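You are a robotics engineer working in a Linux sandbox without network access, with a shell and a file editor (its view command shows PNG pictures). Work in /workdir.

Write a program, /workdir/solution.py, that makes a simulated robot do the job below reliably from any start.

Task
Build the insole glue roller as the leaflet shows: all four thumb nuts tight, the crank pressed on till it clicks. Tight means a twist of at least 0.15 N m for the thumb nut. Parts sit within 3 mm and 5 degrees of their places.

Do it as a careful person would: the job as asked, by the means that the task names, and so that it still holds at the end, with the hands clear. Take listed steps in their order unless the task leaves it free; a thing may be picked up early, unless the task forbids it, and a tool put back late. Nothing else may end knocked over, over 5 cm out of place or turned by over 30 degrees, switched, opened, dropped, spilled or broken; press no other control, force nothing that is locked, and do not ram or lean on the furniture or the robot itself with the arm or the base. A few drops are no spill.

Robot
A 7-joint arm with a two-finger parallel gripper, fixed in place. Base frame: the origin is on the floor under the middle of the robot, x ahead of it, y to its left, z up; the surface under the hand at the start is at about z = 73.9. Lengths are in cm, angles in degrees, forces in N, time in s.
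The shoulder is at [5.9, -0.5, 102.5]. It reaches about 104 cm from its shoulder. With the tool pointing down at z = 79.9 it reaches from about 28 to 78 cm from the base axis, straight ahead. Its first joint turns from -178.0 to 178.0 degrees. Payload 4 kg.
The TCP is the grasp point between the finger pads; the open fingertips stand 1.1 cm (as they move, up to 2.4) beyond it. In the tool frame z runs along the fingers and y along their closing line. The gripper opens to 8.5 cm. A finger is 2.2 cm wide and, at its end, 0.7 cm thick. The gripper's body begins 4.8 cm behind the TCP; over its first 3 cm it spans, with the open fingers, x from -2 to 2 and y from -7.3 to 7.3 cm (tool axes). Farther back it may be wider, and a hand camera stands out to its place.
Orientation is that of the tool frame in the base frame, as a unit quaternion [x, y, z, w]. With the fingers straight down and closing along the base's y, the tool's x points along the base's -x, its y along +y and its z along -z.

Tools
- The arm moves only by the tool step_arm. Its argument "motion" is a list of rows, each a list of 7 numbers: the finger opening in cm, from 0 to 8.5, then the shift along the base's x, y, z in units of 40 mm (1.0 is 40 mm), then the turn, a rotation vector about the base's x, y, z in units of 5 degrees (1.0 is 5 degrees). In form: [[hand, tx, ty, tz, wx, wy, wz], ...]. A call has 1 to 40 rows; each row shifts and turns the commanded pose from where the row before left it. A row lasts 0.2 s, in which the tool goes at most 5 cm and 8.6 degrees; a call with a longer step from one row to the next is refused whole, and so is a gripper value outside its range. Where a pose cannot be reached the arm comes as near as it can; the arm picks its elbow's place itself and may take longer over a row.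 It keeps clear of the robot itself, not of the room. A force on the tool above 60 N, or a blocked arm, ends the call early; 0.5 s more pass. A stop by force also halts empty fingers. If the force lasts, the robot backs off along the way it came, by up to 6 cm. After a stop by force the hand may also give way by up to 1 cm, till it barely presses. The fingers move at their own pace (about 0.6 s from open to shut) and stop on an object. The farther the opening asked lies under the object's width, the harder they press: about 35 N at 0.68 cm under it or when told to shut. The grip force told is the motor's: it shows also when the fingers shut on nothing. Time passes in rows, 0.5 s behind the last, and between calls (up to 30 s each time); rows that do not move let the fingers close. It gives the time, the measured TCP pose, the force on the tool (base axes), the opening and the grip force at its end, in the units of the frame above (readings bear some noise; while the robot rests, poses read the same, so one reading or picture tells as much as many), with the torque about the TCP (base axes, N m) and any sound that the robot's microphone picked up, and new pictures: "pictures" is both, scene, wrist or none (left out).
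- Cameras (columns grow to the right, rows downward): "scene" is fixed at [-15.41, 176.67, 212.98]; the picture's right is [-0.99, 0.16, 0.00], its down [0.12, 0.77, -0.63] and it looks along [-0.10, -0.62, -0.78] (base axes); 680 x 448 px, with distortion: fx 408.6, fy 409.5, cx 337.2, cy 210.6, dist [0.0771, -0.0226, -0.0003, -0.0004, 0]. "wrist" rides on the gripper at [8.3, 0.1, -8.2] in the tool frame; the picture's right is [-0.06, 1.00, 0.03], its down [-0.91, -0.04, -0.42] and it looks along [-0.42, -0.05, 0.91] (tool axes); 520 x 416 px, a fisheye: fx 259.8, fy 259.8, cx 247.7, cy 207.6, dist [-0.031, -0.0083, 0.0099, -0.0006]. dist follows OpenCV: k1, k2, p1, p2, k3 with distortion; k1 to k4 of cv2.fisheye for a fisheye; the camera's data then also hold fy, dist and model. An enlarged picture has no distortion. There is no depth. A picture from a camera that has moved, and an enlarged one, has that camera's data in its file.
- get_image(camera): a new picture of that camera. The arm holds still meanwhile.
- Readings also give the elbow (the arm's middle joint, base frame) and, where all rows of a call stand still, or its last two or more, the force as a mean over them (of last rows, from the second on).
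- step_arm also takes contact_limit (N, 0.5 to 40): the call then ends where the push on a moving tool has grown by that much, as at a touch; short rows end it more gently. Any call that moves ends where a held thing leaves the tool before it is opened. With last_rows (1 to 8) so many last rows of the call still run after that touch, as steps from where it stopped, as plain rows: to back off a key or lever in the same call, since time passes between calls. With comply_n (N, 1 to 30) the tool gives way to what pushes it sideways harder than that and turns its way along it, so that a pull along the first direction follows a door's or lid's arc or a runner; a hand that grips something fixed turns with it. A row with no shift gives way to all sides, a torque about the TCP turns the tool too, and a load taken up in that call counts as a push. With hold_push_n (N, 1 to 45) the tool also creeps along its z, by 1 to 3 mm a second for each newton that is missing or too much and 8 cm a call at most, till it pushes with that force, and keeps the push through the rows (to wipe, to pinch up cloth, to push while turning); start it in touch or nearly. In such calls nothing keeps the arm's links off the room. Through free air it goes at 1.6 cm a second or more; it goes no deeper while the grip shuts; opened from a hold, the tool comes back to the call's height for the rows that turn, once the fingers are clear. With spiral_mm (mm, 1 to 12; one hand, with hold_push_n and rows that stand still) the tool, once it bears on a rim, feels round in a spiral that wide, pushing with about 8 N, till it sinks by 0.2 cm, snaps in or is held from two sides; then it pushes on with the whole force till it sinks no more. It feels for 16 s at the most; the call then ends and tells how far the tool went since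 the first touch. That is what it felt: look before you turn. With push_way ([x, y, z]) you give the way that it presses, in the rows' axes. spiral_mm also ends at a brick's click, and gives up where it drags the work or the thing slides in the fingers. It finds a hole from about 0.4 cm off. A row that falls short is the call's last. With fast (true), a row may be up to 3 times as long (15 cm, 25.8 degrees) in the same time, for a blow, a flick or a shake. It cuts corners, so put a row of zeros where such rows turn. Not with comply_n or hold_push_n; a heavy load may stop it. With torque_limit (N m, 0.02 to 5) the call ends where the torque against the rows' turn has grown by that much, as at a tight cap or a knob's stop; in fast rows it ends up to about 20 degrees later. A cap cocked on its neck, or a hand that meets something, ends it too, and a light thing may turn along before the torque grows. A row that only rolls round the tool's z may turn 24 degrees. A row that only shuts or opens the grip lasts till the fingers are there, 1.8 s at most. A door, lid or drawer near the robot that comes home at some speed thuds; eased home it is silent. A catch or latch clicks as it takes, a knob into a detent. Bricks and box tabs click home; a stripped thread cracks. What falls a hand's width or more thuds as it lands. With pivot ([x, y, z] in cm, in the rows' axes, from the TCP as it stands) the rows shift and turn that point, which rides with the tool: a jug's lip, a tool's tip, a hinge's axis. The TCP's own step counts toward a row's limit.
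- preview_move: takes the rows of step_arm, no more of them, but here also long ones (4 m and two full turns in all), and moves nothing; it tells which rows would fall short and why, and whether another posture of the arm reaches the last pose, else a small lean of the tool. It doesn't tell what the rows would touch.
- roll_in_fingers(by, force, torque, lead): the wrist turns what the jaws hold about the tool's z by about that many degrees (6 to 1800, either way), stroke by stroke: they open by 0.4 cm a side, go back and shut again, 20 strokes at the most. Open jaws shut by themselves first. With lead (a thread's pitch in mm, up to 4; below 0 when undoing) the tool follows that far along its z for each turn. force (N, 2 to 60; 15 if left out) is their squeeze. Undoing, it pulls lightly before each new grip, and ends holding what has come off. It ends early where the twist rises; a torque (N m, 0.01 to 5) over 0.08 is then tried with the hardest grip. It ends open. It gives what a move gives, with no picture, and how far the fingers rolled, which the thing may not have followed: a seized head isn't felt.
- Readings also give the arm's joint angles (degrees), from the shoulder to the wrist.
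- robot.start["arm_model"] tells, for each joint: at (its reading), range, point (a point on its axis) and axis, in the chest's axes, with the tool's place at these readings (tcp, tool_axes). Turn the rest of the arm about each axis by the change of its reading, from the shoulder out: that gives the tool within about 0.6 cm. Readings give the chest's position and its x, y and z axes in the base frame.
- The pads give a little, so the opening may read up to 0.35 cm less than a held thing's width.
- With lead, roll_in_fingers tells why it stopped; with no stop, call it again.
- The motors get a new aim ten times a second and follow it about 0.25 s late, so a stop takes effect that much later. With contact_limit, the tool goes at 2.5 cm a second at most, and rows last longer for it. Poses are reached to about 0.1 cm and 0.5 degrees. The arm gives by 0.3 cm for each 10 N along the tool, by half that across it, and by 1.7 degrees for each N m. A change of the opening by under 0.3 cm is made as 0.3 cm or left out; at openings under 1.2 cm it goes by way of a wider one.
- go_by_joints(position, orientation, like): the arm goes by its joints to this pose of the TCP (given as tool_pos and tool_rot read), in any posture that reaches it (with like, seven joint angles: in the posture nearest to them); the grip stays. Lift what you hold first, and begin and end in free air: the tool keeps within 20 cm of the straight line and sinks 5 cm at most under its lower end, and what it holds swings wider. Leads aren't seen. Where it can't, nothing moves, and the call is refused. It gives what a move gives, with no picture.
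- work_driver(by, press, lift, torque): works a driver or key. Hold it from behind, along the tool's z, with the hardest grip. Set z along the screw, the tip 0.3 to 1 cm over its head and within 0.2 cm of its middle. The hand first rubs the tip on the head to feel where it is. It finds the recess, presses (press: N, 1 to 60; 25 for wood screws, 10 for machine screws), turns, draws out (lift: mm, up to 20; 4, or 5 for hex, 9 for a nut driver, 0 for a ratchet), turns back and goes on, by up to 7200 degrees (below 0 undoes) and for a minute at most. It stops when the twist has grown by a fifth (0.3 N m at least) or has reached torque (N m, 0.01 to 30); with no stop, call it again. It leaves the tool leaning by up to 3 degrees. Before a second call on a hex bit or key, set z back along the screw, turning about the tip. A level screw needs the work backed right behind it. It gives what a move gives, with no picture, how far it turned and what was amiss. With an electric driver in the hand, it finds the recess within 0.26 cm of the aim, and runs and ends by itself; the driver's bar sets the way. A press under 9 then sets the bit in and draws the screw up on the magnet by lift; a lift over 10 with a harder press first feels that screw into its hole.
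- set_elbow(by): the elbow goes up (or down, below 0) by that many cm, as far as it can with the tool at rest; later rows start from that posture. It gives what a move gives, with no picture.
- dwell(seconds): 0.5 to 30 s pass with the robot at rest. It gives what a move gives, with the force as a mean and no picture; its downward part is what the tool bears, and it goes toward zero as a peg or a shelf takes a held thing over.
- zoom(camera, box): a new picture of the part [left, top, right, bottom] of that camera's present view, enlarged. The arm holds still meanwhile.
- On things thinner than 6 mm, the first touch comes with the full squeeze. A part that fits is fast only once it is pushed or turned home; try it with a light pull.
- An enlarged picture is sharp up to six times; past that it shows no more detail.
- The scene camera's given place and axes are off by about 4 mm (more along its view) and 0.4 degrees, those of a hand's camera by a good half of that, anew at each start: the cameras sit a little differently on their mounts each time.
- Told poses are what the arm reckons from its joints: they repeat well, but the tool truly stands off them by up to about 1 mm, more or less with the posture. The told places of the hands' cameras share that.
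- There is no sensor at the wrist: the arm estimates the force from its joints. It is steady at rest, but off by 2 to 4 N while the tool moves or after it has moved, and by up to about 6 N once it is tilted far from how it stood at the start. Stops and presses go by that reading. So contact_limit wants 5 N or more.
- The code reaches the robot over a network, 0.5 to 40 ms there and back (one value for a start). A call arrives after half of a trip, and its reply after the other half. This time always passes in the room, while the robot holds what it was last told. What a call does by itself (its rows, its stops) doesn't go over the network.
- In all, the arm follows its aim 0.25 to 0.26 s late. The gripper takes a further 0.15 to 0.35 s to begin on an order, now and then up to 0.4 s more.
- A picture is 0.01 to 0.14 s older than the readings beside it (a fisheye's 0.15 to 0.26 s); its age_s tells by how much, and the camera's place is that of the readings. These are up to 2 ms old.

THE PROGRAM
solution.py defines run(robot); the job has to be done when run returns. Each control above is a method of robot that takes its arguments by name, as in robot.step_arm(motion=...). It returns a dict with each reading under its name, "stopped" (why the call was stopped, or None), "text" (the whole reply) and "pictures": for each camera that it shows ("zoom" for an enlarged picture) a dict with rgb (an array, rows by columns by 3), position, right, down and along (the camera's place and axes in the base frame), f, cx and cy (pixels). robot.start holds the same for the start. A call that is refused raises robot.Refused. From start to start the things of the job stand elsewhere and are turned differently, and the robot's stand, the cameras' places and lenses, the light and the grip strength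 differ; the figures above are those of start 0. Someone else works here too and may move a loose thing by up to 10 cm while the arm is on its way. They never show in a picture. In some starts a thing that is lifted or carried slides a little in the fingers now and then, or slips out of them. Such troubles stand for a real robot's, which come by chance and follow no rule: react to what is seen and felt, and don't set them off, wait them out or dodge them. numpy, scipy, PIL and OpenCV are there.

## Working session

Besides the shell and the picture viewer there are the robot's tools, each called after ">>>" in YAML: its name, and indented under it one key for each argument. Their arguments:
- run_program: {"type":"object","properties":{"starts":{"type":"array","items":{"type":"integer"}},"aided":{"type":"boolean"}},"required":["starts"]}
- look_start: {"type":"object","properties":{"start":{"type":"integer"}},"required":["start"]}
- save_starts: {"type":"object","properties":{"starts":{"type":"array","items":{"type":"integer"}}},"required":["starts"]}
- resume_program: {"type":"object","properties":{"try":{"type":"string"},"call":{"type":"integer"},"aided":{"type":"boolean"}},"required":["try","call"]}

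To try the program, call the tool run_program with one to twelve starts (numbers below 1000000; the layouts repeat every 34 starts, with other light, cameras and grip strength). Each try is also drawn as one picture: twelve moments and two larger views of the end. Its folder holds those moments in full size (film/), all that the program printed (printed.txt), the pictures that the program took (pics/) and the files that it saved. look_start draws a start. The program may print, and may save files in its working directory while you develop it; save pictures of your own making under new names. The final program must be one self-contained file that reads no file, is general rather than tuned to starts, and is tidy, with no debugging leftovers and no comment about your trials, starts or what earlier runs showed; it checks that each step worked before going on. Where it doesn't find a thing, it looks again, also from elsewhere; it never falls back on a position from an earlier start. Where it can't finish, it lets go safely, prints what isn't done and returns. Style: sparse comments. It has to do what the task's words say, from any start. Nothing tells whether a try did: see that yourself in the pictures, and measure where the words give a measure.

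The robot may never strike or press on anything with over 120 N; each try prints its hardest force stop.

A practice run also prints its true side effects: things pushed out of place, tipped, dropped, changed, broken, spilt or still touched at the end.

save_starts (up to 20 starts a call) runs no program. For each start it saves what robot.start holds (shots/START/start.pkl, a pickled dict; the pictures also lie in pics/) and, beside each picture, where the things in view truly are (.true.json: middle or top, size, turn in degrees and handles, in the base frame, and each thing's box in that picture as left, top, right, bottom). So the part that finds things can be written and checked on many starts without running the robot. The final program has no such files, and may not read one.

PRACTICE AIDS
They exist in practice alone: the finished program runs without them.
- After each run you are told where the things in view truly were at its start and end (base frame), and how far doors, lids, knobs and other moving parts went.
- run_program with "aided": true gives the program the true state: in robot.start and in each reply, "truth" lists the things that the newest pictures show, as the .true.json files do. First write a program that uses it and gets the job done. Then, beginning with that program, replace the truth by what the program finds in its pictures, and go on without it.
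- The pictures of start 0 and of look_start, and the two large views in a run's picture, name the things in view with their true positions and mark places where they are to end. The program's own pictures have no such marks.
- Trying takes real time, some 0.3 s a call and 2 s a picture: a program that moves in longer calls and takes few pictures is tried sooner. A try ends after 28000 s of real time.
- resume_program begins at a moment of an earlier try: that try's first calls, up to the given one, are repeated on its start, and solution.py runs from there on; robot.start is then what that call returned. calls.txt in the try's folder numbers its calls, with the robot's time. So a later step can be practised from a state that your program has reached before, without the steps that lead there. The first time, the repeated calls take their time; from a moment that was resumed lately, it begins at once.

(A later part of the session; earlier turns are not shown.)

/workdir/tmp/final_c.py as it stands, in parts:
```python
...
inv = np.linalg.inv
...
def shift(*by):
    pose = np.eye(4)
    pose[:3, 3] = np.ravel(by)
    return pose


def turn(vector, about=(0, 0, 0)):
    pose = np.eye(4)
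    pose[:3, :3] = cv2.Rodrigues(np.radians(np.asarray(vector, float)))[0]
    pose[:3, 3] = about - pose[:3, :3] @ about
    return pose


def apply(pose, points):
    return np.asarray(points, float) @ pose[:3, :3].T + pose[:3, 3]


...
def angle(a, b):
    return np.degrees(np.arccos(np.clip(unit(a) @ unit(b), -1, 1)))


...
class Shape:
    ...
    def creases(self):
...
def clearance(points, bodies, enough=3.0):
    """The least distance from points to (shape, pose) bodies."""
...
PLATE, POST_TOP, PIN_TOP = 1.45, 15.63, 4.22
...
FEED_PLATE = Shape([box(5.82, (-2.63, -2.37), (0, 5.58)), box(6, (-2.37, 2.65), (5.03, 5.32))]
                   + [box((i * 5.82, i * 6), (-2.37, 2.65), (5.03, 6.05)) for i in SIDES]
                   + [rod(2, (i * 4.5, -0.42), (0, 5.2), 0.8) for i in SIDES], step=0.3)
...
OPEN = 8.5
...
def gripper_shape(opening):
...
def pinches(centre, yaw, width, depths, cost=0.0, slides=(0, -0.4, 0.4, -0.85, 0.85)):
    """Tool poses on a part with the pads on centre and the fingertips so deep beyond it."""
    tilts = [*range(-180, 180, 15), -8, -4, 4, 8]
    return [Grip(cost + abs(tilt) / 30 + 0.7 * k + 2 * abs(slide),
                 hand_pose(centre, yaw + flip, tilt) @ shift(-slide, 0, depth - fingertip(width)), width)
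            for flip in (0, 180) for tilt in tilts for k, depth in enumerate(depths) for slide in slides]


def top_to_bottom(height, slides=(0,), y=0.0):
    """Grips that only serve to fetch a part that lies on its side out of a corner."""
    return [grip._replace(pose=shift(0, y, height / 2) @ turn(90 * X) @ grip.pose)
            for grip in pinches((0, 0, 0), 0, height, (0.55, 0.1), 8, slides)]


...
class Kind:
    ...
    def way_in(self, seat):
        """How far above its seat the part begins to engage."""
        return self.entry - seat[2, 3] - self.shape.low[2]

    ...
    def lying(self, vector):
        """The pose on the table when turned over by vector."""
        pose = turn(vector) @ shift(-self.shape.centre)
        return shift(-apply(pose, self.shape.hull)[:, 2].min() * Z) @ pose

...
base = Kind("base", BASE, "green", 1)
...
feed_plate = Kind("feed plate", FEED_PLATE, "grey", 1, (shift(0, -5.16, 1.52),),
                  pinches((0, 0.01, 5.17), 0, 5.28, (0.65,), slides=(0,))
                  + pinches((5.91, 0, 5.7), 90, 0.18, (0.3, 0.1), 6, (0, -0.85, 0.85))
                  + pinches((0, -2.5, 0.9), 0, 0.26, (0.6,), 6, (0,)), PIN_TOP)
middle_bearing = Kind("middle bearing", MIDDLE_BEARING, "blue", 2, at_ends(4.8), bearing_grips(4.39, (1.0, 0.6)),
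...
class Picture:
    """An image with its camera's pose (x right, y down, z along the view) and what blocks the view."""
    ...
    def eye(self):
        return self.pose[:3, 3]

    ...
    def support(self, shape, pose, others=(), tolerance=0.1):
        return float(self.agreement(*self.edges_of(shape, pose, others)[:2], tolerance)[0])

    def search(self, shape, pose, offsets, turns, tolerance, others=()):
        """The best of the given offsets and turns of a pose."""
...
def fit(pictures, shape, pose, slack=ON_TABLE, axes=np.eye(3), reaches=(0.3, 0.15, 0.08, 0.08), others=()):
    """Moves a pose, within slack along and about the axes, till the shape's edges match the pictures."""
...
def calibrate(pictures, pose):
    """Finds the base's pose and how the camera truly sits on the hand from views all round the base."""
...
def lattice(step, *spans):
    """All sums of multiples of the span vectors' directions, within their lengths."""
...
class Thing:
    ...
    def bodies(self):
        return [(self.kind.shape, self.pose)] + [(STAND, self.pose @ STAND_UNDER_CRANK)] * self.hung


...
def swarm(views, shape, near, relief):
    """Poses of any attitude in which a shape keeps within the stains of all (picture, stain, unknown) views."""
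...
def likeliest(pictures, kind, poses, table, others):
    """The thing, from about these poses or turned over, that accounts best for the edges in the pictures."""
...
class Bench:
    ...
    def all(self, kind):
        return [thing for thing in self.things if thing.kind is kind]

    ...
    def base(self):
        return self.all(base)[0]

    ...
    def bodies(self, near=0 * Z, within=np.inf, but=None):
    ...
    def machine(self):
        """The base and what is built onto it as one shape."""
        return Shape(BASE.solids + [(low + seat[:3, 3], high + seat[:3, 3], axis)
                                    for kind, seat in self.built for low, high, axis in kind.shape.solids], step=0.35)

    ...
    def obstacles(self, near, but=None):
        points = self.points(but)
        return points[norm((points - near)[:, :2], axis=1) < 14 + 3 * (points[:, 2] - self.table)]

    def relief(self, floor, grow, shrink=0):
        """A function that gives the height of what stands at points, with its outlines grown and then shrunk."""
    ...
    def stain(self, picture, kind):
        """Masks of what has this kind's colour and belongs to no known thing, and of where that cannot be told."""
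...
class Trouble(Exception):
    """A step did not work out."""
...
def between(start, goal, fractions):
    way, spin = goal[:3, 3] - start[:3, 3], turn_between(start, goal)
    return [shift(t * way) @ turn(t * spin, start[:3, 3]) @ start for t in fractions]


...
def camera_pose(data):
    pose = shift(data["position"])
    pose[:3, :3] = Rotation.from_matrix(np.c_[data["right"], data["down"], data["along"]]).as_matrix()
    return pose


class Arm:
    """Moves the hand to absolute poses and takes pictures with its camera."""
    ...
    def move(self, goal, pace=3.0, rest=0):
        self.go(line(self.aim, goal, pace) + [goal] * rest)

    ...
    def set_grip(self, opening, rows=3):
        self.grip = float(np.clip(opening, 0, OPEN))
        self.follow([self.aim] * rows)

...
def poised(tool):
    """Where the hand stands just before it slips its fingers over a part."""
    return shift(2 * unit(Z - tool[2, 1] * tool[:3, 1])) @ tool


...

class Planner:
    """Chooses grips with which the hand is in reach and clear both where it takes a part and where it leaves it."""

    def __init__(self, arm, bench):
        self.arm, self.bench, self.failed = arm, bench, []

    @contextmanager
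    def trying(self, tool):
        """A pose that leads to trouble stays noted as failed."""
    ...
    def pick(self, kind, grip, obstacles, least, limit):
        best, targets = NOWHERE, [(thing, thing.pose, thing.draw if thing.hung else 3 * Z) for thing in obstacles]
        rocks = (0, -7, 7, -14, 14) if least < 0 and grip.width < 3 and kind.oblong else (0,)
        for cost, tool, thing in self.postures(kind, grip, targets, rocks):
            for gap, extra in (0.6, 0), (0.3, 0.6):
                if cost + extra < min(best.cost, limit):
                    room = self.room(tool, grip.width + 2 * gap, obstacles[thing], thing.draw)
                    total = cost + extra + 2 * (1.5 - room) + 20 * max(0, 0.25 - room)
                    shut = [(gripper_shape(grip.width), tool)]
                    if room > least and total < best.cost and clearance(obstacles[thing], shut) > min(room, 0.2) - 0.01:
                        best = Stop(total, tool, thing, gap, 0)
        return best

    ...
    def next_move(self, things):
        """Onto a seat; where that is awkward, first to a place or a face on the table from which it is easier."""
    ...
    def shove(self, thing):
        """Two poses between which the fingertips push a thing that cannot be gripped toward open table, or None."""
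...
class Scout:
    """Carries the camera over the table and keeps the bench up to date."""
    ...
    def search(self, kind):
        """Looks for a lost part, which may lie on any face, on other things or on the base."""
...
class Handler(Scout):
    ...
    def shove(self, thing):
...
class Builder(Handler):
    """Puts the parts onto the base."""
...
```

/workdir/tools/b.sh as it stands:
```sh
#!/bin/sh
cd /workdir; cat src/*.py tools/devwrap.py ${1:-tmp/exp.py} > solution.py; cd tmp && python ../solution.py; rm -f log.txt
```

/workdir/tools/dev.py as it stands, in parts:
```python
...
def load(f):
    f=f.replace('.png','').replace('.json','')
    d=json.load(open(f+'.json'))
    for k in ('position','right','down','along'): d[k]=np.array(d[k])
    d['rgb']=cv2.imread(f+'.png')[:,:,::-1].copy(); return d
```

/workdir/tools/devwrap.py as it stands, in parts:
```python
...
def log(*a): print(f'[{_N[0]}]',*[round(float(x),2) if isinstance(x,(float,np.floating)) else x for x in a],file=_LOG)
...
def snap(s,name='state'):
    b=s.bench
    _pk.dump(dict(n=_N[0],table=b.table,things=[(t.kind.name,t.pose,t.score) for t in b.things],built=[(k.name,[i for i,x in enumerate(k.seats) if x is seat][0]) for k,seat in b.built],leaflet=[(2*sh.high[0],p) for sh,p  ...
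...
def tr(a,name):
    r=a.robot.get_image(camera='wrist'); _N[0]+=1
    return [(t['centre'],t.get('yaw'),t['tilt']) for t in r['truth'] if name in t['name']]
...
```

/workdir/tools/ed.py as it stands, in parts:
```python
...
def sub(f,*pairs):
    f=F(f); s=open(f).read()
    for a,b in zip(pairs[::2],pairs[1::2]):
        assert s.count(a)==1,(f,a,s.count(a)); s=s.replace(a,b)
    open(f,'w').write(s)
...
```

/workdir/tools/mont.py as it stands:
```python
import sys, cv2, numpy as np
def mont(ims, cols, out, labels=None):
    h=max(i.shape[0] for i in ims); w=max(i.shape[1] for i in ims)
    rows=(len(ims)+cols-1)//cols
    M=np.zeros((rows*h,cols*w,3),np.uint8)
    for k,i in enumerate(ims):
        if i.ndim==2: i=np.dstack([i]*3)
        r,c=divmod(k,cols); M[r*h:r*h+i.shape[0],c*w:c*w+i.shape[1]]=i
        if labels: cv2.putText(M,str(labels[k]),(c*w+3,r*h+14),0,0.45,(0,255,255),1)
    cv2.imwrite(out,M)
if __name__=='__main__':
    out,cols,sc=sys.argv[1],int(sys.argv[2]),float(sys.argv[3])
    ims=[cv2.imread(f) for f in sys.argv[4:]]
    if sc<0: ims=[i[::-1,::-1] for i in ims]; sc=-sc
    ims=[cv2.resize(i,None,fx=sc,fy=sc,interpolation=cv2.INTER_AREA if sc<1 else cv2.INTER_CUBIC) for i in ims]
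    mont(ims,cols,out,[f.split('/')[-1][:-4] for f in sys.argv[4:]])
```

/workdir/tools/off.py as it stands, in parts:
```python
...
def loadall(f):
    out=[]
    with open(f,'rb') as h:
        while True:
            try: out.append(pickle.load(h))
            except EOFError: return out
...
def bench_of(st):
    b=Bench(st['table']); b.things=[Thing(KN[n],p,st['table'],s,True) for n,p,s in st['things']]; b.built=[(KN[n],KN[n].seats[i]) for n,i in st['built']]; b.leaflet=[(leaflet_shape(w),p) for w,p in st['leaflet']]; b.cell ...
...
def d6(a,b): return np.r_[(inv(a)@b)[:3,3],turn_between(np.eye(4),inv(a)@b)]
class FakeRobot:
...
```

View /workdir/tmp/a.png

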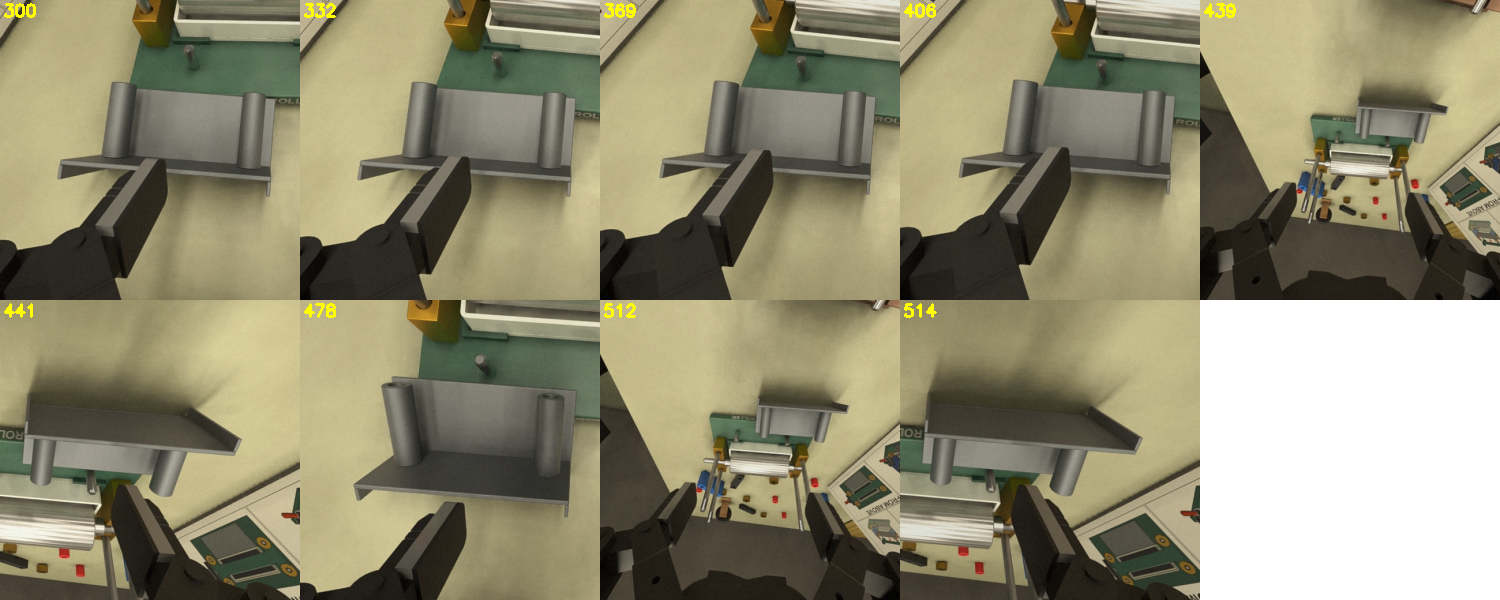

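```bash
cd /workdir; cp -r src tmp/src_036; cat tmp/t_mc.py tools/off.py; cat src/45_bench.py; grep -n "def clearance" -A16 src/10_geom.py; grep -n "^class Thing" -A45 src/40_scan.py; cat tools/ed.py
```

```text
exec(open('/workdir/tools/off.py').read())
from scipy.spatial import ConvexHull
def stable(kind):
    pts=rng.uniform(kind.shape.low,kind.shape.high,(20000,3)); com=pts[kind.shape.contains(pts)].mean(0); d=unit(rng.normal(size=3)-Z*.7)
    h=lambda d:((kind.shape.hull-com)@d.T).max(0)
    for s in np.geomspace(.12,.002,150):
        c=np.vstack([d,unit(d+rng.normal(size=(30,3))*s/2)]); d=c[h(c).argmin()]
    return kind.lying(unit(np.cross(d,-Z))*angle(d,-Z))
def chain(pl,th):
    ch=[]
    for i in range(9):
        p=pl.next_move([th]) or pl.make_room(th)
        if not p:
            s=pl.shove(th); ch.append('shove' if s else 'NONE')
            if not s: break
            way=unit(s[1][:3,3]-s[0][:3,3]); oth=pl.bench.points(th)
            for k in range(24):
                if clearance(oth,[(th.kind.shape,shift(.2*way)@th.pose)])>0: th.pose=shift(.2*way)@th.pose
            continue
        d=any(p.place.target is s for s in th.kind.seats)
        ch.append(f"{'D' if d else 'r' if p.pick.target is th else 'aside'}{angle(p.pick.tool[:3,2],-Z):.0f}/{angle(p.place.tool[:3,2],-Z):.0f}w{p.grip.width}")
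        if d: break
        p.pick.target.pose=p.place.target; pl.failed.append(p.place.tool)
    return ch
RUNS=sorted(glob.glob('/workdir/runs/02[23]_*/state.pkl'))
def case(seed):
    global rng; rng=np.random.default_rng(seed)
    f=RUNS[rng.integers(len(RUNS))]; s=int(f.split('start')[1].split('/')[0]); st=loadall(f); st=st[rng.integers(len(st))]; b=bench_of(st)
    kind=next(k for k in ORDER if b.open_seats(k))
    if not b.all(kind): return
    th=b.all(kind)[rng.integers(len(b.all(kind)))]; b.things.remove(th); rest=stable(kind); P=b.points()
    for i in range(400):
        p=th.centre+(b.base.centre-th.centre)*rng.random()**2+rng.normal(size=3)*5; p[2]=b.table; pose=shift(p)@turn(rng.uniform(0,360)*Z)@rest
        if 1.2>clearance(P,[(kind.shape,pose)])>0.05 and clearance(apply(pose,kind.shape.skin),b.bodies())>0.05 and norm(b.ground-p,axis=1).min()<3: break
    else: return
    nb=min(b.things,key=lambda t:clearance(apply(pose,kind.shape.skin),t.bodies,50)); g=clearance(apply(pose,kind.shape.skin),nb.bodies,50)
    th.pose=pose; b.things.append(th); return Planner(Arm(FakeRobot(s%34)),b),th,(nb.kind.name if g<1.5 else 'leaflet',round(float(g),1))
if sys.argv[1]=='480':
    for st in loadall('/workdir/runs/023_start480/state.pkl')[-1:]:
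        b=bench_of(st); th=b.all(bottom_bearing)[0]; th.pose=shift(33.12,-26.42,b.table)@turn(-22*Z)@bottom_bearing.rests[1]; print(chain(Planner(Arm(FakeRobot(4)),b),th))
    b=bench_of(loadall('/workdir/runs/023_start400/state.pkl')[-1]); p=Planner(Arm(FakeRobot(26)),b).to_seat(b.all(crank)); print(p and (p.grip.cost,p.pick.cost,p.place.cost,p.grip.width))
elif sys.argv[1].isdigit():
  T0=time.time()
  for seed in range(int(sys.argv[1]),10**6):
    if time.time()-T0>520: break
    c=case(seed)
    if not c: continue
    t=time.time(); pl,th,nb=c; pose=th.pose; ch=chain(pl,th)
    print(len(ch),seed,th.kind.name,np.round(pose[2,:3],1),'r',round(norm(pose[:2,3]-(6,0))),*nb,*ch,round(time.time()-t),flush=True)
import sys,glob,pickle,time; sys.path.insert(0,'/workdir/tools')
from mont import mont
for _f in sorted(glob.glob('/workdir/src/*.py')): exec(compile(open(_f).read(),_f,'exec'))
np.set_printoptions(precision=2,suppress=True,linewidth=200)
def data(s): return pickle.load(open(sorted(glob.glob(f'/workdir/runs/00[89]_start{s}/data.pkl'))[0],'rb'))
STARTS=[2,9,33,20,32,30,14,23,19,4,8,28,16,29]
def mk(d,k): return Picture(k['rgb'],k['pose'],k['f'],k['centre'],k['fisheye'],[(gripper_shape(round(k['opening'],1)),k['pose']@inv(d['mount']))])
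def draw(p,items,im=None,col=(0,255,255)):
    im=p.rgb[:,:,::-1].copy() if im is None else im
    for s,T in items:
        for u in p.project(p.edges_of(s,T)[0]): cv2.circle(im,tuple(np.rint(u*16).astype(int)),16,col,-1,cv2.LINE_AA,4)
    return im
def wide(d,k,f=300,n=520):
    p=mk(d,k); r,c=np.indices((n,n)); ray=np.dstack([(c-n/2)/f,(r-n/2)/f,np.ones((n,n))])
    m=p.project(apply(p.pose,ray)).astype(np.float32)
    return Picture(cv2.remap(p.rgb,m,None,cv2.INTER_CUBIC),p.pose,f,(n/2,n/2),None,p.blockers)
def loadall(f):
    out=[]
    with open(f,'rb') as h:
        while True:
            try: out.append(pickle.load(h))
            except EOFError: return out
def runpics(r):
    fs=sorted((f for f in glob.glob(f'/workdir/runs/{r}/pics/*zoom.png') if '/000_' not in f),key=lambda f:int(f.split('/')[-1].split('_')[0]))
    return {m[0]:(lambda f=f,m=m:Picture(cv2.imread(f)[:,:,::-1].copy(),m[1],m[2],m[3],None,[(gripper_shape(round(m[4],1)),m[5])])) for f,m in list(zip(fs[::-1],loadall(f'/workdir/runs/{r}/pics.pkl')[::-1]))[::-1]}
KN={k.name:k for k in KINDS+(stand,)}
def bench_of(st):
    b=Bench(st['table']); b.things=[Thing(KN[n],p,st['table'],s,True) for n,p,s in st['things']]; b.built=[(KN[n],KN[n].seats[i]) for n,i in st['built']]; b.leaflet=[(leaflet_shape(w),p) for w,p in st['leaflet']]; b.cells=st['cells'].astype(float); b.explored.add(st.get('explored',np.vstack([circle(0*Z,30),b.ground]+[circle(t.centre,7) for t in b.things]))); b.occupied.add(st.get('occupied',np.vstack([circle(t.centre,1) for t in b.things]))); return b
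def log(*a): pass
def d6(a,b): return np.r_[(inv(a)@b)[:3,3],turn_between(np.eye(4),inv(a)@b)]
class FakeRobot:
    def __init__(self,s): self.start=pickle.load(open(f'/workdir/shots/{s}/start.pkl','rb'))
HEADROOM, LEEWAY = 1.8, 5.0
OVER_PARTS, OVER_POSTS, OVER_LEAFLET = 8.0, POST_TOP + HEADROOM, 36.0


class Bench:
    """What is known of the table: loose things, the parts built onto the base, and bare ground."""

    def __init__(self, table):
        self.table, self.things, self.built, self.leaflet = table, [], [], []
        self.cells, self.explored, self.occupied = np.zeros((0, 2)), Area(), Area()

    def all(self, kind):
        return [thing for thing in self.things if thing.kind is kind]

    @property
    def base(self):
        return self.all(base)[0]

    @property
    def ground(self):
        return np.c_[self.cells, np.full(len(self.cells), self.table)]

    def sure_ground(self):
        """Bare spots, and how well they keep off the edges. The floor can look like the table, which is taken as
        sure only behind and beside the things on it."""
        beyond, front = self.occupied.beyond(self.ground), self.occupied.beyond(np.zeros((1, 3))).argmax()
        depth, outside = -beyond[:, front], np.maximum(beyond.max(1), 0)
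        sure = (depth > 1) & (outside < 14)
        return self.ground[sure], np.minimum(depth - outside / 2, 12)[sure]

    def open_seats(self, kind):
        return [seat for seat in kind.seats if not any(seat is taken for _, taken in self.built)]

    def missing(self, kind):
        return (len(self.open_seats(kind)) if kind.seats else 1) - len(self.all(kind))

    def add(self, thing):
        twins = [other for other in self.all(thing.kind) if norm(other.centre - thing.centre) < 1.2]
        self.things = [other for other in self.things if other not in twins] + [thing]
        self.explored.add(circle(thing.centre, 7))
        self.occupied.add(circle(thing.centre, 1))
        if self.missing(thing.kind) < 0:
            self.things.remove(min(self.all(thing.kind), key=lambda t: t.score))

    def bodies(self, near=0 * Z, within=np.inf, but=None):
        found = []
        for thing in self.things:
            if norm((thing.centre - near)[:2]) < within + thing.kind.shape.radius:
                found += thing.bodies[thing is but:]
                if thing.kind is base:
                    found += [(kind.shape, thing.pose @ seat) for kind, seat in self.built]
        return found

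    def machine(self):
        """The base and what is built onto it as one shape."""
        return Shape(BASE.solids + [(low + seat[:3, 3], high + seat[:3, 3], axis)
                                    for kind, seat in self.built for low, high, axis in kind.shape.solids], step=0.35)

    def leaflet_points(self):
        """Points all through the tent that the leaflet forms with its back."""
        found = [NO_POINTS]
        for shape, pose in self.leaflet:
            front = apply(pose, shape.centre - 0.6 * Y + lattice(1.5, *np.diag(shape.high - shape.centre + 1.8)[::2]))
            away = np.cross(Z, pose[:3, 0])
            back = front + 2 * np.outer((apply(pose, shape.high) - front) @ away, away)
            found += [sheet - drop * Z for sheet in (front, back) for drop in range(0, 33, 4)]
        points = np.vstack(found)
        return points[points[:, 2] > self.table]

    def under_leaflet(self, point):
        tent = self.leaflet_points()
        return ((norm((tent - point)[:, :2], axis=1) < 1.2) & (tent[:, 2] > self.table + 12)).any()

    def points(self, but=None):
        return np.vstack([self.leaflet_points()] + [apply(pose, shape.skin) for shape, pose in self.bodies(but=but)])

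    def obstacles(self, near, but=None):
        points = self.points(but)
        return points[norm((points - near)[:, :2], axis=1) < 14 + 3 * (points[:, 2] - self.table)]

    def relief(self, floor, grow, shrink=0):
        """A function that gives the height of what stands at points, with its outlines grown and then shrunk."""
        def cells(points):
            return tuple(np.clip(points[..., k] + 150, 0, 299).astype(int) for k in (0, 1))

        heights, points = np.full((300, 300), floor), self.points()
        np.maximum.at(heights, cells(points), points[:, 2])
        heights = cv2.erode(cv2.dilate(heights, disc(grow)), disc(shrink))
        return lambda places: heights[cells(places)]

    def skyline(self):
        """The relief that the hand has to pass over. Loose parts may have been moved anywhere."""
        tops = [thing.hull[:, 2].max() for thing in self.things if thing.kind.seats and not thing.hung]
        unseen = OVER_PARTS if sum(map(self.missing, KINDS)) > 1 else 2
        return self.relief(max(tops + [self.table + unseen]), 3)

    def overhang(self, points):
        """The shift by which points stand out too far beyond the explored area, where there may be a wall."""
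        beyond = self.explored.beyond(points).max(0) - LEEWAY
        return max(0, beyond.max()) * self.explored.sides[beyond.argmax()] * (X + Y)

    def on_base(self, point):
        local = apply(inv(self.base.pose), point)
        return (np.abs(local - BASE.centre) < BASE.high - BASE.centre + 1.5)[:2].all()

    def seat_under(self, thing):
        """The open seat on which a thing has come to sit, or None. A nut stops where its thread begins."""
        for seat in self.open_seats(thing.kind):
            for off in inv(self.base.pose @ seat) @ thing.pose @ np.array(thing.kind.symmetries):
                if (norm(off[:2, 3]) < 0.35 and -0.4 < off[2, 3] < 0.4 + NUT_FREE * (thing.kind is nut)
                        and off[2, 2] > 0.98 and off[0, 0] > 0.98):
                    return seat
        return None

    def stain(self, picture, kind):
        """Masks of what has this kind's colour and belongs to no known thing, and of where that cannot be told."""
        patch = Patch(picture, self.table, self.leaflet, self.ground)
        alike, known = [other.shape for other in KINDS + (stand,) if kind.resembles(other)], np.zeros_like(patch.view)
        for shape, pose in sorted(self.bodies(picture.eye, 55), key=lambda body: body[1][2, 3]):
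            known[picture.silhouette(shape, pose)] = shape in alike
        coloured, known = np.any([patch.colours[colour] for colour in kind.colours], 0), grown(known, 2)
        return grown(shrunk(coloured & patch.view & ~known, 2), 3), (coloured & known) | ~picture.unblocked

    def blots(self, picture, mask, weights=1.0):
        """The outlines on the table of the mask's sizeable pieces, largest first."""
        per_cm = picture.f / (picture.eye[2] - self.table)
        labels = cv2.connectedComponents(shrunk(mask, int(0.4 * per_cm)).astype(np.uint8))[1]
        sizes = np.bincount(labels.ravel(), (weights * mask).ravel()) / per_cm ** 2
        outlines = [picture.on_level(np.argwhere(labels == k)[:, ::-1], self.table)
                    for k in np.argsort(-sizes) if k and sizes[k] > 0.7]
        return [outline for outline in outlines if angle(outline.mean(0) - picture.eye, -Z) < 42]

    def explore(self, patch):
        """Adds the bare table in a wide picture to the explored area, and returns its square centimetres."""
        picture = patch.picture
        inner = shrunk(patch.colours["bare"], int(picture.f / (picture.eye[2] - self.table))) & patch.view
        cells = picture.on_level(np.argwhere(inner)[::3, ::-1], self.table)[:, :2]
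        cells = np.rint(cells[norm(cells - picture.eye[:2], axis=1) < 40])
        self.explored.add(cells)
        return cells

    def strangers(self, picture):
        """Notes the bare table in a wide picture and returns the outlines of what else lies there unexplained."""
        patch = Patch(picture, self.table, self.bodies(picture.eye, 45) + self.leaflet, self.ground)
        self.cells = np.unique(np.vstack([self.cells, self.explore(patch)]), axis=0)
        return self.blots(picture, patch.view & ~patch.colours["bare"], 0.02 + ~grown(patch.colours["plain"], 2))

    def identify(self, picture, near, fallen):
        rests = {kind: [shift(kind.stored_at * Z)] for kind in KINDS if self.open_seats(kind) or self.missing(kind)}
        for kind in fallen:
            rests[kind] += kind.rests[not kind.stored_at:]
        corners = picture.on_level(picture.size * list(itertools.product((0, 1), repeat=2)), self.table)
        known = self.bodies(near, max(22, norm(corners - near, axis=1).max() + 3))
        for thing in Patch(picture, self.table, known + self.leaflet, self.ground).explain(rests):
            if thing.kind.colour != "grey" or not self.under_leaflet(thing.centre):
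                self.add(thing)


233:def clearance(points, bodies, enough=3.0):
234-    """The least distance from points to (shape, pose) bodies."""
235-    least = enough
236-    for shape, pose in bodies:
237-        local = (points - pose[:3, 3]) @ pose[:3, :3]
238-        local = local[((local > shape.low - max(least, 0)) & (local < shape.high + max(least, 0))).all(1)]
239-        if len(local):
240-            least = min(least, shape.distance(local).min())
241-    return least
242-
243-
7:class Thing:
8-    """A thing is checked when there is no doubt on which face it lies."""
9-    kind: Kind
10-    pose: np.ndarray
11-    table: float
12-    score: float = 1.0
13-    checked: bool = False
14-
15-    @property
16-    def centre(self):
17-        return apply(self.pose, self.kind.shape.centre)
18-
19-    @property
20-    def hull(self):
21-        return apply(self.pose, self.kind.shape.hull)
22-
23-    @property
24-    def hung(self):
25-        return bool(self.kind is crank and self.pose[2, 2] > 0.9 and self.pose[2, 3] > self.table + 4)
26-
27-    @property
28-    def draw(self):
29-        return self.hung * self.kind.draw * self.pose[:3, 0]
30-
31-    @property
32-    def bodies(self):
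33-        return [(self.kind.shape, self.pose)] + [(STAND, self.pose @ STAND_UNDER_CRANK)] * self.hung
34-
35-
36-def refine(picture, kind, pose, others=()):
37-    slack = (5, 5, 0, 0, 0, 0 if kind.round_in(pose) else 60)
38-    pose = fit([picture], kind.shape, pose, slack, reaches=(0.45, 0.25, 0.12, 0.08), others=others)
39-    if kind is ribbed_roller:
40-        here, there = (picture.support(LONG_SHAFT, end) if picture.shows(apply(end, LONG_SHAFT.hull)).all() else 0.4
41-                       for end in (pose, pose @ turn(180 * Z)))
42-        return pose @ turn(180 * Z) if there > here + 0.15 else pose
43-    return pose
44-
45-
46-class Patch:
47-    """A part of a picture that is yet to be explained by things on the table."""
48-
49-    def __init__(self, picture, table, known, ground=NO_POINTS):
50-        self.picture, self.table, self.colours = picture, table, picture.colours(ground)
51-        seen = np.vstack([np.argwhere(self.colours["bare"])[:, ::-1],
52-                          picture.project(ground[(ground - picture.eye) @ picture.pose[:3, 2] > 10])])
import glob
def F(f): return f if '/' in f else glob.glob(f'/workdir/src/{f}*')[0]
def sub(f,*pairs):
    f=F(f); s=open(f).read()
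    for a,b in zip(pairs[::2],pairs[1::2]):
        assert s.count(a)==1,(f,a,s.count(a)); s=s.replace(a,b)
    open(f,'w').write(s)
def cut(f,a,b,new):
    f=F(f); s=open(f).read(); i=s.index(a); j=s.index(b,i+1) if b else len(s)
    open(f,'w').write(s[:i]+new+s[j:])
```

```bash
cd /workdir; for d in runs/02[3-9]_* runs/03*; do s=${d##*start}; [ $((s%34)) = 0 ] && [ -f $d/state.pkl ] && echo $d; done; sed -n 120,232p src/10_geom.py; grep -n "^def fit" -A32 src/30_vision.py; cat runs/036_start5032/pics/282_zoom.json
```

```text
runs/024_start510
runs/026_start2040
    def __init__(self, solids, bores=(), lines=(), step=0.25):
        self.solids, self.bores, self.lines, self.step = list(solids), list(bores), lines, step
        self.low = np.min([s[0] for s in self.solids], 0)
        self.high = np.max([s[1] for s in self.solids], 0)
        self.centre = (self.low + self.high) / 2
        self.radius = norm(self.high - self.low) / 2

    def distance(self, points):
        return np.min([solid_distance(s, points) for s in self.solids], 0)

    def contains(self, points):
        inside = self.distance(points) < 0
        for bore in self.bores:
            inside &= solid_distance(bore, points) > 0
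        return inside

    def rims(self, solid):
        """Points on a solid's edges, each with the normals of the two faces that meet there."""
        low, high, axis = solid
        middle, half, axes = (low + high) / 2, (high - low) / 2, np.eye(3)
        for k in range(3) if axis < 0 else [axis]:
            a, b = axes[(k + 1) % 3], axes[(k + 2) % 3]
            if axis < 0:
                for i, j in itertools.product((-1, 1), repeat=2):
                    centre = middle + (i * a + j * b) * half
                    points = spaced(centre - axes[k] * half, centre + axes[k] * half, self.step)
                    yield points, a + 0 * points, b + 0 * points
            else:
                t = spaced(0, 2 * np.pi, min(0.4, 0.7 * self.step / (half @ a)))
                out = np.outer(np.cos(t), a) + np.outer(np.sin(t), b)
                for i in (-1, 1):
                    yield middle + (out + i * axes[k]) * half, out, axes[k] + 0 * out

    @cached_property
    def creases(self):
        points, u, v = map(np.vstack, zip(*(r for s in self.solids + self.bores for r in self.rims(s))))
        filled = sum(self.contains(points + 0.02 * (i * u + j * v)) for i in (-1, 1) for j in (-1, 1))
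        found = [(points[filled % 2 == 1], np.cross(u, v)[filled % 2 == 1])]
        for a, b in self.lines:
            along = spaced(a, b, self.step)
            found.append((along, unit(np.subtract(b, a)) + 0 * along))
        return tuple(map(np.vstack, zip(*found)))

    @cached_property
    def corners(self):
        found = []
        for solid in self.solids:
            if solid[2] < 0:
                found.append(np.array(list(itertools.product(*zip(*solid[:2])))))
            else:
                found.append(np.vstack([r[0] for r in self.rims(solid)]))
        return found

    @cached_property
    def hull(self):
        return np.vstack(self.corners)

    @cached_property
    def probes(self):
        """A few points spread through the body's bulk."""
        points = np.random.default_rng(0).uniform(self.low, self.high, (4000, 3))
        depth = self.distance(points)
        return scattered(points[depth < max(-0.51, 0.7 * np.median(depth[depth < 0]))], self.centre, 24)

    @cached_property
    def skin(self):
        found = []
        for low, high, axis in self.solids:
            step = np.clip((high - low).min() / 3, 0.45, 1.2)
            ticks = [np.linspace(-1, 1, int(size / step) + 2) for size in high - low]
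            grid = np.stack(np.meshgrid(*ticks), -1).reshape(-1, 3)
            grid = grid[np.abs(grid).max(1) > 0.999]
            if axis >= 0:
                across = [k for k in range(3) if k != axis]
                grid[:, across] = unit(grid[:, across]) * np.abs(grid[:, across]).max(1, keepdims=True)
            found.append((low + high) / 2 + grid * (high - low) / 2)
        return np.vstack(found)

    def hides(self, points, eye, grow=0.0):
        ray = eye - points + 1e-9
        hidden = np.zeros(len(points), bool)
        for low, high, axis in self.solids:
            a, b = (low - grow - points) / ray, (high + grow - points) / ray
            enter, leave = np.maximum(np.minimum(a, b).max(1), 0), np.minimum(np.maximum(a, b).min(1), 1)
            if axis >= 0 and (enter < leave).any():
                across = [k for k in range(3) if k != axis]
                o, d = (points - (low + high) / 2)[:, across], ray[:, across]
                dd = (d * d).sum(1)
                mid = -(o * d).sum(1) / dd
                radius = (high - low)[across[0]] / 2 + grow
                half = np.sqrt(np.maximum(mid ** 2 - ((o * o).sum(1) - radius ** 2) / dd, 0))
                enter, leave = np.maximum(enter, mid - half), np.minimum(leave, mid + half)
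            hidden |= enter < leave
        return hidden

    def edges(self, eye):
        """Points and directions of the creases and outlines seen from eye."""
        found = [self.creases]
        for low, high, axis in self.solids:
            if axis < 0:
                continue
            middle, half, along = (low + high) / 2, (high - low) / 2, np.eye(3)[axis]
            radius, toward = half[(axis + 1) % 3], (eye - middle) * (1 - along)
            cos = radius / (norm(toward) + 1e-9)
            for side in (-1, 1) if cos < 0.7 else ():
                out = cos * unit(toward) + side * np.sqrt(1 - cos ** 2) * np.cross(along, unit(toward))
                points = spaced(middle - along * half, middle + along * half, self.step) + radius * out
                found.append((points, along + 0 * points))
        points, directions = map(np.vstack, zip(*found))
        seen = ~self.hides(points, eye, -0.015) & (np.abs((directions * unit(eye - points)).sum(1)) < 0.985)
        return points[seen], directions[seen]


190:def fit(pictures, shape, pose, slack=ON_TABLE, axes=np.eye(3), reaches=(0.3, 0.15, 0.08, 0.08), others=()):
191-    """Moves a pose, within slack along and about the axes, till the shape's edges match the pictures."""
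192-    moved = np.zeros(6)
193-    for reach in reaches:
194-        points, across, errors, weights = map(np.concatenate,
195-                                              zip(*(p.misfit(shape, pose, reach, others) for p in pictures)))
196-        if len(points) < 12:
197-            break
198-        centre = apply(pose, shape.centre)
199-        scale = max(reach / 2, pictures[0].pixel_size(centre))
200-        step = robust_step(motion_rows(points, across, centre, axes), errors, weights, scale, slack, moved)
201-        pose = shift(axes @ step[:3]) @ turn(axes @ step[3:], centre) @ pose
202-        moved += step
203-    return pose
204-
205-
206-def calibrate(pictures, pose):
207-    """Finds the base's pose and how the camera truly sits on the hand from views all round the base."""
208-    told, change, moved = [picture.pose for picture in pictures], np.eye(4), np.zeros(10)
209-    for reach in (0.9, 0.7, 0.5, 0.35, 0.25, 0.15, 0.1, 0.08, 0.08):
210-        found = []
211-        for picture in pictures:
212-            points, across, errors, weights = picture.misfit(BASE, pose, reach)
213-            found.append((np.c_[-motion_rows(points, across, picture.eye, picture.pose[:3, :3]),
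214-                                motion_rows(points, across, pose[:3, 3], np.eye(3))[:, [0, 1, 2, 5]]], errors, weights))
215-        step = robust_step(*map(np.concatenate, zip(*found)), reach / 2,
216-                           (0.3, 0.3, 0.01, 0.3, 0.3, 0.3, 1, 1, 1, 3), moved)
217-        moved += step
218-        change = change @ shift(step[:3]) @ turn(step[3:6])
219-        pose = shift(step[6:9]) @ turn(step[9] * Z, pose[:3, 3]) @ pose
220-        for picture, camera in zip(pictures, told):
221-            picture.pose = camera @ change
222-    return change, pose
{"position": [46.91, -2.85, 103.99], "right": [-0.6525, 0.7556, -0.0573], "down": [0.5937, 0.5567, 0.5811], "along": [0.471, 0.3451, -0.8119], "f": 382.4, "cx": 251.5, "cy": 354.6, "age_s": 0.18}
```

```bash
cd /workdir; cat > tmp/t_5032.py <<'E'
exec(open('/workdir/tools/off.py').read())
import json
def P(n):
    d=json.load(open(f'/workdir/runs/036_start5032/pics/{n:03d}_zoom.json'))
    return Picture(cv2.imread(f'/workdir/runs/036_start5032/pics/{n:03d}_zoom.png')[:,:,::-1].copy(),camera_pose(d),d['f'],(d['cx'],d['cy']),None,[])
def setup():
    st=[s for s in loadall('/workdir/runs/024_start510/state.pkl') if len(s['built'])==4][0]; b=bench_of(st)
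    pics=[P(n) for n in (212,214,216,218)]
    pose=fit(pics,b.machine(),b.base.pose,(5,5,3,0,0,20),reaches=(2,1.5,1.2,.9,.6,.4,.25,.15))
    change,pose=calibrate(pics,pose)
    M=pose@inv(b.base.pose)
    for t in b.things: t.pose=M@t.pose; t.table=pose[2,3]
    b.table=pose[2,3]; b.leaflet=[(s,M@p) for s,p in b.leaflet]
    out=[]
    guess=pose@shift(3,-11.5,0)@turn(8*Z)@feed_plate.lying(90*X)
    for ns in (225,228,231,234),(282,285,289,293),(353,356,359,363):
        ps=[P(n) for n in ns]
        for p in ps: p.pose=p.pose@change
        c=[fit(ps,FEED_PLATE,shift(dx,dy,0)@turn(a*Z,apply(guess,FEED_PLATE.centre))@guess@turn(t*X,np.array([0,-2.63,5.58])),(3,3,3,30,30,30),reaches=(1,.8,.6,.4,.25,.15,.1,.08)) for dx in (-1,0,1) for dy in (-1,0,1) for a in (0,-10) for t in (0,18)]
        sc=[np.mean([p.support(FEED_PLATE,x) for p in ps]) for x in c]; out.append(c[np.argmax(sc)]); print(max(sc),inv(pose)[:3]@out[-1][:,3],out[-1][2,:3])
    return b,out
if __name__=='__main__':
    b,poses=setup()
    pickle.dump((b.table,[(t.kind.name,t.pose) for t in b.things],[p for _,p in b.leaflet],poses),open('/workdir/tmp/c5032.pkl','wb'))
    for pose in poses:
        pl=Planner(Arm(FakeRobot(0)),b); th=b.all(feed_plate)[0]; th.pose=pose
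        for i in range(3):
            p=pl.next_move([th]); tool=p.pick.tool; g=gripper_shape(p.grip.width+2*p.pick.gap)
            own=apply(pose,np.vstack([FEED_PLATE.skin,FEED_PLATE.creases[0]]))
            print(p.grip.width,p.grip.cost,p.pick.cost,angle(tool[:3,2],-Z),angle(p.place.tool[:3,2],-Z),tool[:3,2],np.array([clearance(own,[(g,shift(h*Z)@tool)]) for h in np.arange(0,4,.4)]))
            pl.failed.append(tool)
E
time python tmp/t_5032.py
```

```text
0.19522705674171448 [ 4.36 -9.03  3.89] [ 0.    0.94 -0.34]
0.2523978650569916 [ 3.43 -9.25  3.46] [-0.16  0.93 -0.33]
0.18378596380352974 [ 4.56 -8.65  3.7 ] [ 0.04  0.97 -0.24]
0.18 9.7 1.7522045775742372 49.752421051630904 60.000000000066166 [ 0.04 -0.76 -0.65] [ 0.11  0.01 -0.1  -0.16 -0.16 -0.16 -0.28 -0.28 -0.28 -0.1 ]
0.18 9.7 2.4440609244907083 49.752421051630904 60.000000000066166 [ 0.04 -0.76 -0.65] [ 0.11  0.01 -0.1  -0.16 -0.16 -0.16 -0.28 -0.28 -0.28 -0.1 ]
0.18 9.7 3.752204577574237 49.752421051630904 60.000000000066166 [ 0.04 -0.76 -0.65] [ 0.11  0.01 -0.1  -0.16 -0.16 -0.16 -0.28 -0.28 -0.28 -0.1 ]Traceback (most recent call last):
  File "/workdir/tmp/t_5032.py", line 28, in <module>
    p=pl.next_move([th]); tool=p.pick.tool; g=gripper_shape(p.grip.width+2*p.pick.gap)
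                               ^^^^^^
AttributeError: 'NoneType' object has no attribute 'pick'

real	0m14.842s
user	0m14.831s
sys	0m0.136s
```

```bash
cd /workdir; cat > tmp/t_5032.py <<'E'
exec(open('/workdir/tools/off.py').read())
import json,os
def P(n,change=np.eye(4)):
    d=json.load(open(f'/workdir/runs/036_start5032/pics/{n:03d}_zoom.json'))
    return Picture(cv2.imread(f'/workdir/runs/036_start5032/pics/{n:03d}_zoom.png')[:,:,::-1].copy(),camera_pose(d)@change,d['f'],(d['cx'],d['cy']),None,[(gripper_shape(8.5),camera_pose(d)@inv(Arm(FakeRobot(0)).mount))])
def setup():
    st=[s for s in loadall('/workdir/runs/024_start510/state.pkl') if len(s['built'])==4][0]; b=bench_of(st)
    cached=os.path.exists('/workdir/tmp/c5032b.pkl')
    if cached: pose,out=pickle.load(open('/workdir/tmp/c5032b.pkl','rb'))
    else:
        pics=[P(n) for n in (212,214,216,218)]; shape=b.machine()
        coarse=P(209).search(shape,b.base.pose,lattice(0.5,10*X,10*Y),np.outer(np.arange(-30,31,3),Z),0.6)[1]
        pose=fit(pics,shape,coarse,(5,5,3,0,0,20),reaches=(1.2,.9,.6,.4,.25,.15))
        change,pose=calibrate(pics,pose); print('base',[p.support(shape,pose) for p in pics],d6(b.base.pose,pose))
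    M=pose@inv(b.base.pose)
    for t in b.things: t.pose=M@t.pose; t.table=pose[2,3]
    b.table=pose[2,3]; b.leaflet=[(s,M@p) for s,p in b.leaflet]
    if not cached:
      out=[]; th=b.all(feed_plate)[0]; b.things.remove(th); near=apply(pose,np.array([3,-11,2.5]))
      for ns in (225,228,231,234),(282,285,289,293),(353,356,359,363):
        ps=[P(n,change) for n in ns]; views=[(w,*b.stain(w,feed_plate)) for w in (P(n-1,change) for n in ns)]
        t=likeliest(ps,feed_plate,swarm(views,FEED_PLATE,near,b.relief(b.table,1,2)),b.table,b.bodies(near,16))
        out.append(t.pose); print(t.score,apply(inv(pose),t.centre),t.pose[2,:3])
      b.things.append(th); pickle.dump((pose,out),open('/workdir/tmp/c5032b.pkl','wb'))
    return b,out
if __name__=='__main__':
    b,poses=setup()
    for pose in poses:
        pl=Planner(Arm(FakeRobot(0)),b); th=b.all(feed_plate)[0]; th.pose=pose; print()
        for i in range(3):
            p=pl.next_move([th])
            if not p: print('none',pl.shove(th) is not None); break
            tool=p.pick.tool; g=gripper_shape(p.grip.width+2*p.pick.gap)
            own=apply(pose,np.vstack([FEED_PLATE.skin,FEED_PLATE.creases[0]]))
            print(p.grip.width,np.array([p.grip.cost,p.pick.cost,angle(tool[:3,2],-Z),angle(p.place.tool[:3,2],-Z)]),tool[:3,2],p.place.target[2,:3],np.array([clearance(own,[(g,shift(h*Z)@tool)]) for h in np.arange(0,4,.4)]))
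            pl.failed.append(tool)
E
time python tmp/t_5032.py
```

```text
base [0.7819737792015076, 0.77632075548172, 0.803859293460846, 0.7912892699241638] [-0.04  0.03 -0.33  0.   -0.   -0.49]
0.7162266671657562 [ -4.29 -12.56   3.3 ] [-0.    0.95 -0.32]
0.7430624663829803 [ -4.23 -11.83   3.3 ] [-0.    0.95 -0.32]
0.726058304309845 [ -4.38 -11.07   3.38] [-0.    0.92 -0.38]

0.18 [ 9.7   1.9  48.67 60.  ] [-0.1  -0.74 -0.66] [0. 0. 1.] [ 0.11  0.01 -0.09 -0.17 -0.17 -0.17 -0.27 -0.27 -0.27 -0.05]
0.18 [ 9.7   2.8  48.67 60.  ] [-0.1  -0.74 -0.66] [0. 0. 1.] [ 0.11  0.01 -0.09 -0.17 -0.17 -0.17 -0.27 -0.27 -0.27 -0.05]
0.18 [ 9.7   3.9  48.67 60.  ] [-0.1  -0.74 -0.66] [0. 0. 1.] [ 0.11  0.01 -0.09 -0.17 -0.17 -0.17 -0.27 -0.27 -0.27 -0.05]

0.18 [ 9.7   2.66 48.94 60.  ] [-0.01 -0.75 -0.66] [0. 0. 1.] [ 0.11  0.01 -0.09 -0.17 -0.17 -0.17 -0.27 -0.27 -0.27 -0.06]
0.18 [ 9.7   3.27 48.94 60.  ] [-0.01 -0.75 -0.66] [0. 0. 1.] [ 0.11  0.01 -0.09 -0.17 -0.17 -0.17 -0.27 -0.27 -0.27 -0.06]
0.18 [ 9.7   4.66 48.94 60.  ] [-0.01 -0.75 -0.66] [0. 0. 1.] [ 0.11  0.01 -0.09 -0.17 -0.17 -0.17 -0.27 -0.27 -0.27 -0.06]

0.18 [ 9.7   4.26 52.63 60.  ] [ 0.08 -0.79 -0.61] [0. 0. 1.] [ 0.11 -0.01 -0.13 -0.17 -0.17 -0.21 -0.26 -0.26 -0.26 -0.24]
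0.18 [ 9.7   6.26 52.63 60.  ] [ 0.08 -0.79 -0.61] [0. 0. 1.] [ 0.11 -0.01 -0.13 -0.17 -0.17 -0.21 -0.26 -0.26 -0.26 -0.24]
0.18 [ 9.7   8.26 52.63 60.  ] [ 0.08 -0.79 -0.61] [0. 0. 1.] [ 0.11 -0.01 -0.13 -0.17 -0.17 -0.21 -0.26 -0.26 -0.26 -0.24]
real	0m59.530s
user	0m59.252s
sys	0m0.456s
```

```bash
cd /workdir; PYTHONPATH=tools python - <<'E'
from ed import *
sub('25','''def top_to_bottom(height, slides=(0,), y=0.0):''','''def top_to_bottom(height, slides=(0,), y=0.0, z=0.0):''',
'shift(0, y, height / 2) @ turn(90 * X)','shift(0, y, z + height / 2) @ turn(90 * X)',
'''                  + pinches((0, -2.5, 0.9), 0, 0.26, (0.6,), 6, (0,)), PIN_TOP)''',
'''                  + pinches((0, -2.5, 0.9), 0, 0.26, (0.6,), 6, (0,)) + top_to_bottom(0.29, y=1.3, z=5.03), PIN_TOP)''')
sub('55','''class Planner:''','''def overhung(thing, tool, opening):
    """Whether the fingers would land on a part on their way down to one of its walls."""
    way = between(tool, poised(tool), np.arange(0.25, 2.1, 0.25))
    return clearance(apply(thing.pose, thing.kind.shape.skin), [(gripper_shape(opening), pose) for pose in way], 1) < 0


class Planner:''',
'''            for gap, extra in (0.6, 0), (0.3, 0.6):
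                if cost + extra < min(best.cost, limit):
                    room = self.room(tool, grip.width + 2 * gap, obstacles[thing], thing.draw)
''','''            for gap, extra in (0.6, 0), (0.3, 0.6):
                opening = grip.width + 2 * gap
                if cost + extra < min(best.cost, limit) and not (grip.width < 1 and overhung(thing, tool, opening)):
                    room = self.room(tool, opening, obstacles[thing], thing.draw)
''')
E
time python tmp/t_5032.py; awk 'length>120' src/*.py | grep -v "log("
```

```text
0.29 [12.5   1.94 47.99 45.  ] [ 0.67 -0.32 -0.67] [1. 0. 0.] [ 0.6   0.47  0.34  0.22  0.09 -0.04 -0.15  0.13  0.49  0.87]
0.29 [12.5   2.15 47.99 45.  ] [ 0.67 -0.32 -0.67] [1. 0. 0.] [ 0.6   0.47  0.34  0.22  0.09 -0.04 -0.15  0.13  0.49  0.87]
0.29 [12.5   3.94 47.99 45.  ] [ 0.67 -0.32 -0.67] [1. 0. 0.] [ 0.6   0.47  0.34  0.22  0.09 -0.04 -0.15  0.13  0.49  0.87]

0.29 [12.5   1.96 48.09 45.  ] [ 0.7  -0.24 -0.67] [1. 0. 0.] [ 0.6   0.47  0.34  0.21  0.08 -0.05 -0.15  0.12  0.49  0.86]
0.29 [12.5   2.65 48.09 45.  ] [ 0.7  -0.24 -0.67] [1. 0. 0.] [ 0.6   0.47  0.34  0.21  0.08 -0.05 -0.15  0.12  0.49  0.86]
0.29 [12.5   3.96 48.09 45.  ] [ 0.7  -0.24 -0.67] [1. 0. 0.] [ 0.6   0.47  0.34  0.21  0.08 -0.05 -0.15  0.12  0.49  0.86]

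0.29 [12.5   2.01 49.43 45.  ] [ 0.73 -0.2  -0.65] [1. 0. 0.] [ 0.6   0.45  0.29  0.14 -0.02 -0.17 -0.18  0.08  0.42  0.78]
0.29 [12.5   3.26 49.43 45.  ] [ 0.73 -0.2  -0.65] [1. 0. 0.] [ 0.6   0.45  0.29  0.14 -0.02 -0.17 -0.18  0.08  0.42  0.78]
0.29 [12.5   4.01 49.43 45.  ] [ 0.73 -0.2  -0.65] [1. 0. 0.] [ 0.6   0.45  0.29  0.14 -0.02 -0.17 -0.18  0.08  0.42  0.78]
real	2m23.583s
user	2m22.338s
sys	0m0.148s
```

```bash
cd /workdir; cat > tmp/topple.py <<'E'
import re as _re
_S=int(_re.search(r'start(\d+)',_os.getcwd()).group(1)) if 'start' in _os.getcwd() else 0
_rng=np.random.default_rng(_S+77); _once=[]
_aas=Builder.aim_at_seat
def _a(self,stop):
    stop=_aas(self,stop); a=self.arm
    if self.load is feed_plate and not _once:
        _once.append(1); B=self.bench.base.pose
        a.move(shift(B[:3,:3]@np.array([_rng.uniform(-1.5,1.5),-_rng.uniform(0.5,2.6),feed_plate.way_in(stop.target)+_rng.uniform(.4,2)]))@stop.tool,1,rest=2)
        a.set_grip(OPEN,6); log('DROPPED'); raise Trouble('injected drop')
    return stop
Builder.aim_at_seat=_a
_bi2=Builder.build_in
def _b2(self,kind):
    if kind is middle_bearing: log('DONE'); raise Trouble('test over')
    _bi2(self,kind)
Builder.build_in=_b2
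_ex=Scout.examine
def _e(self,kind,near):
    snap(self,'exam'); ok=_ex(self,kind,near); log('  TRUTH',tr(self.arm,kind.name)); return ok
Scout.examine=_e
E
cp tmp/topple.py tmp/exp.py; sh tools/b.sh
```

```text
(no output)
```

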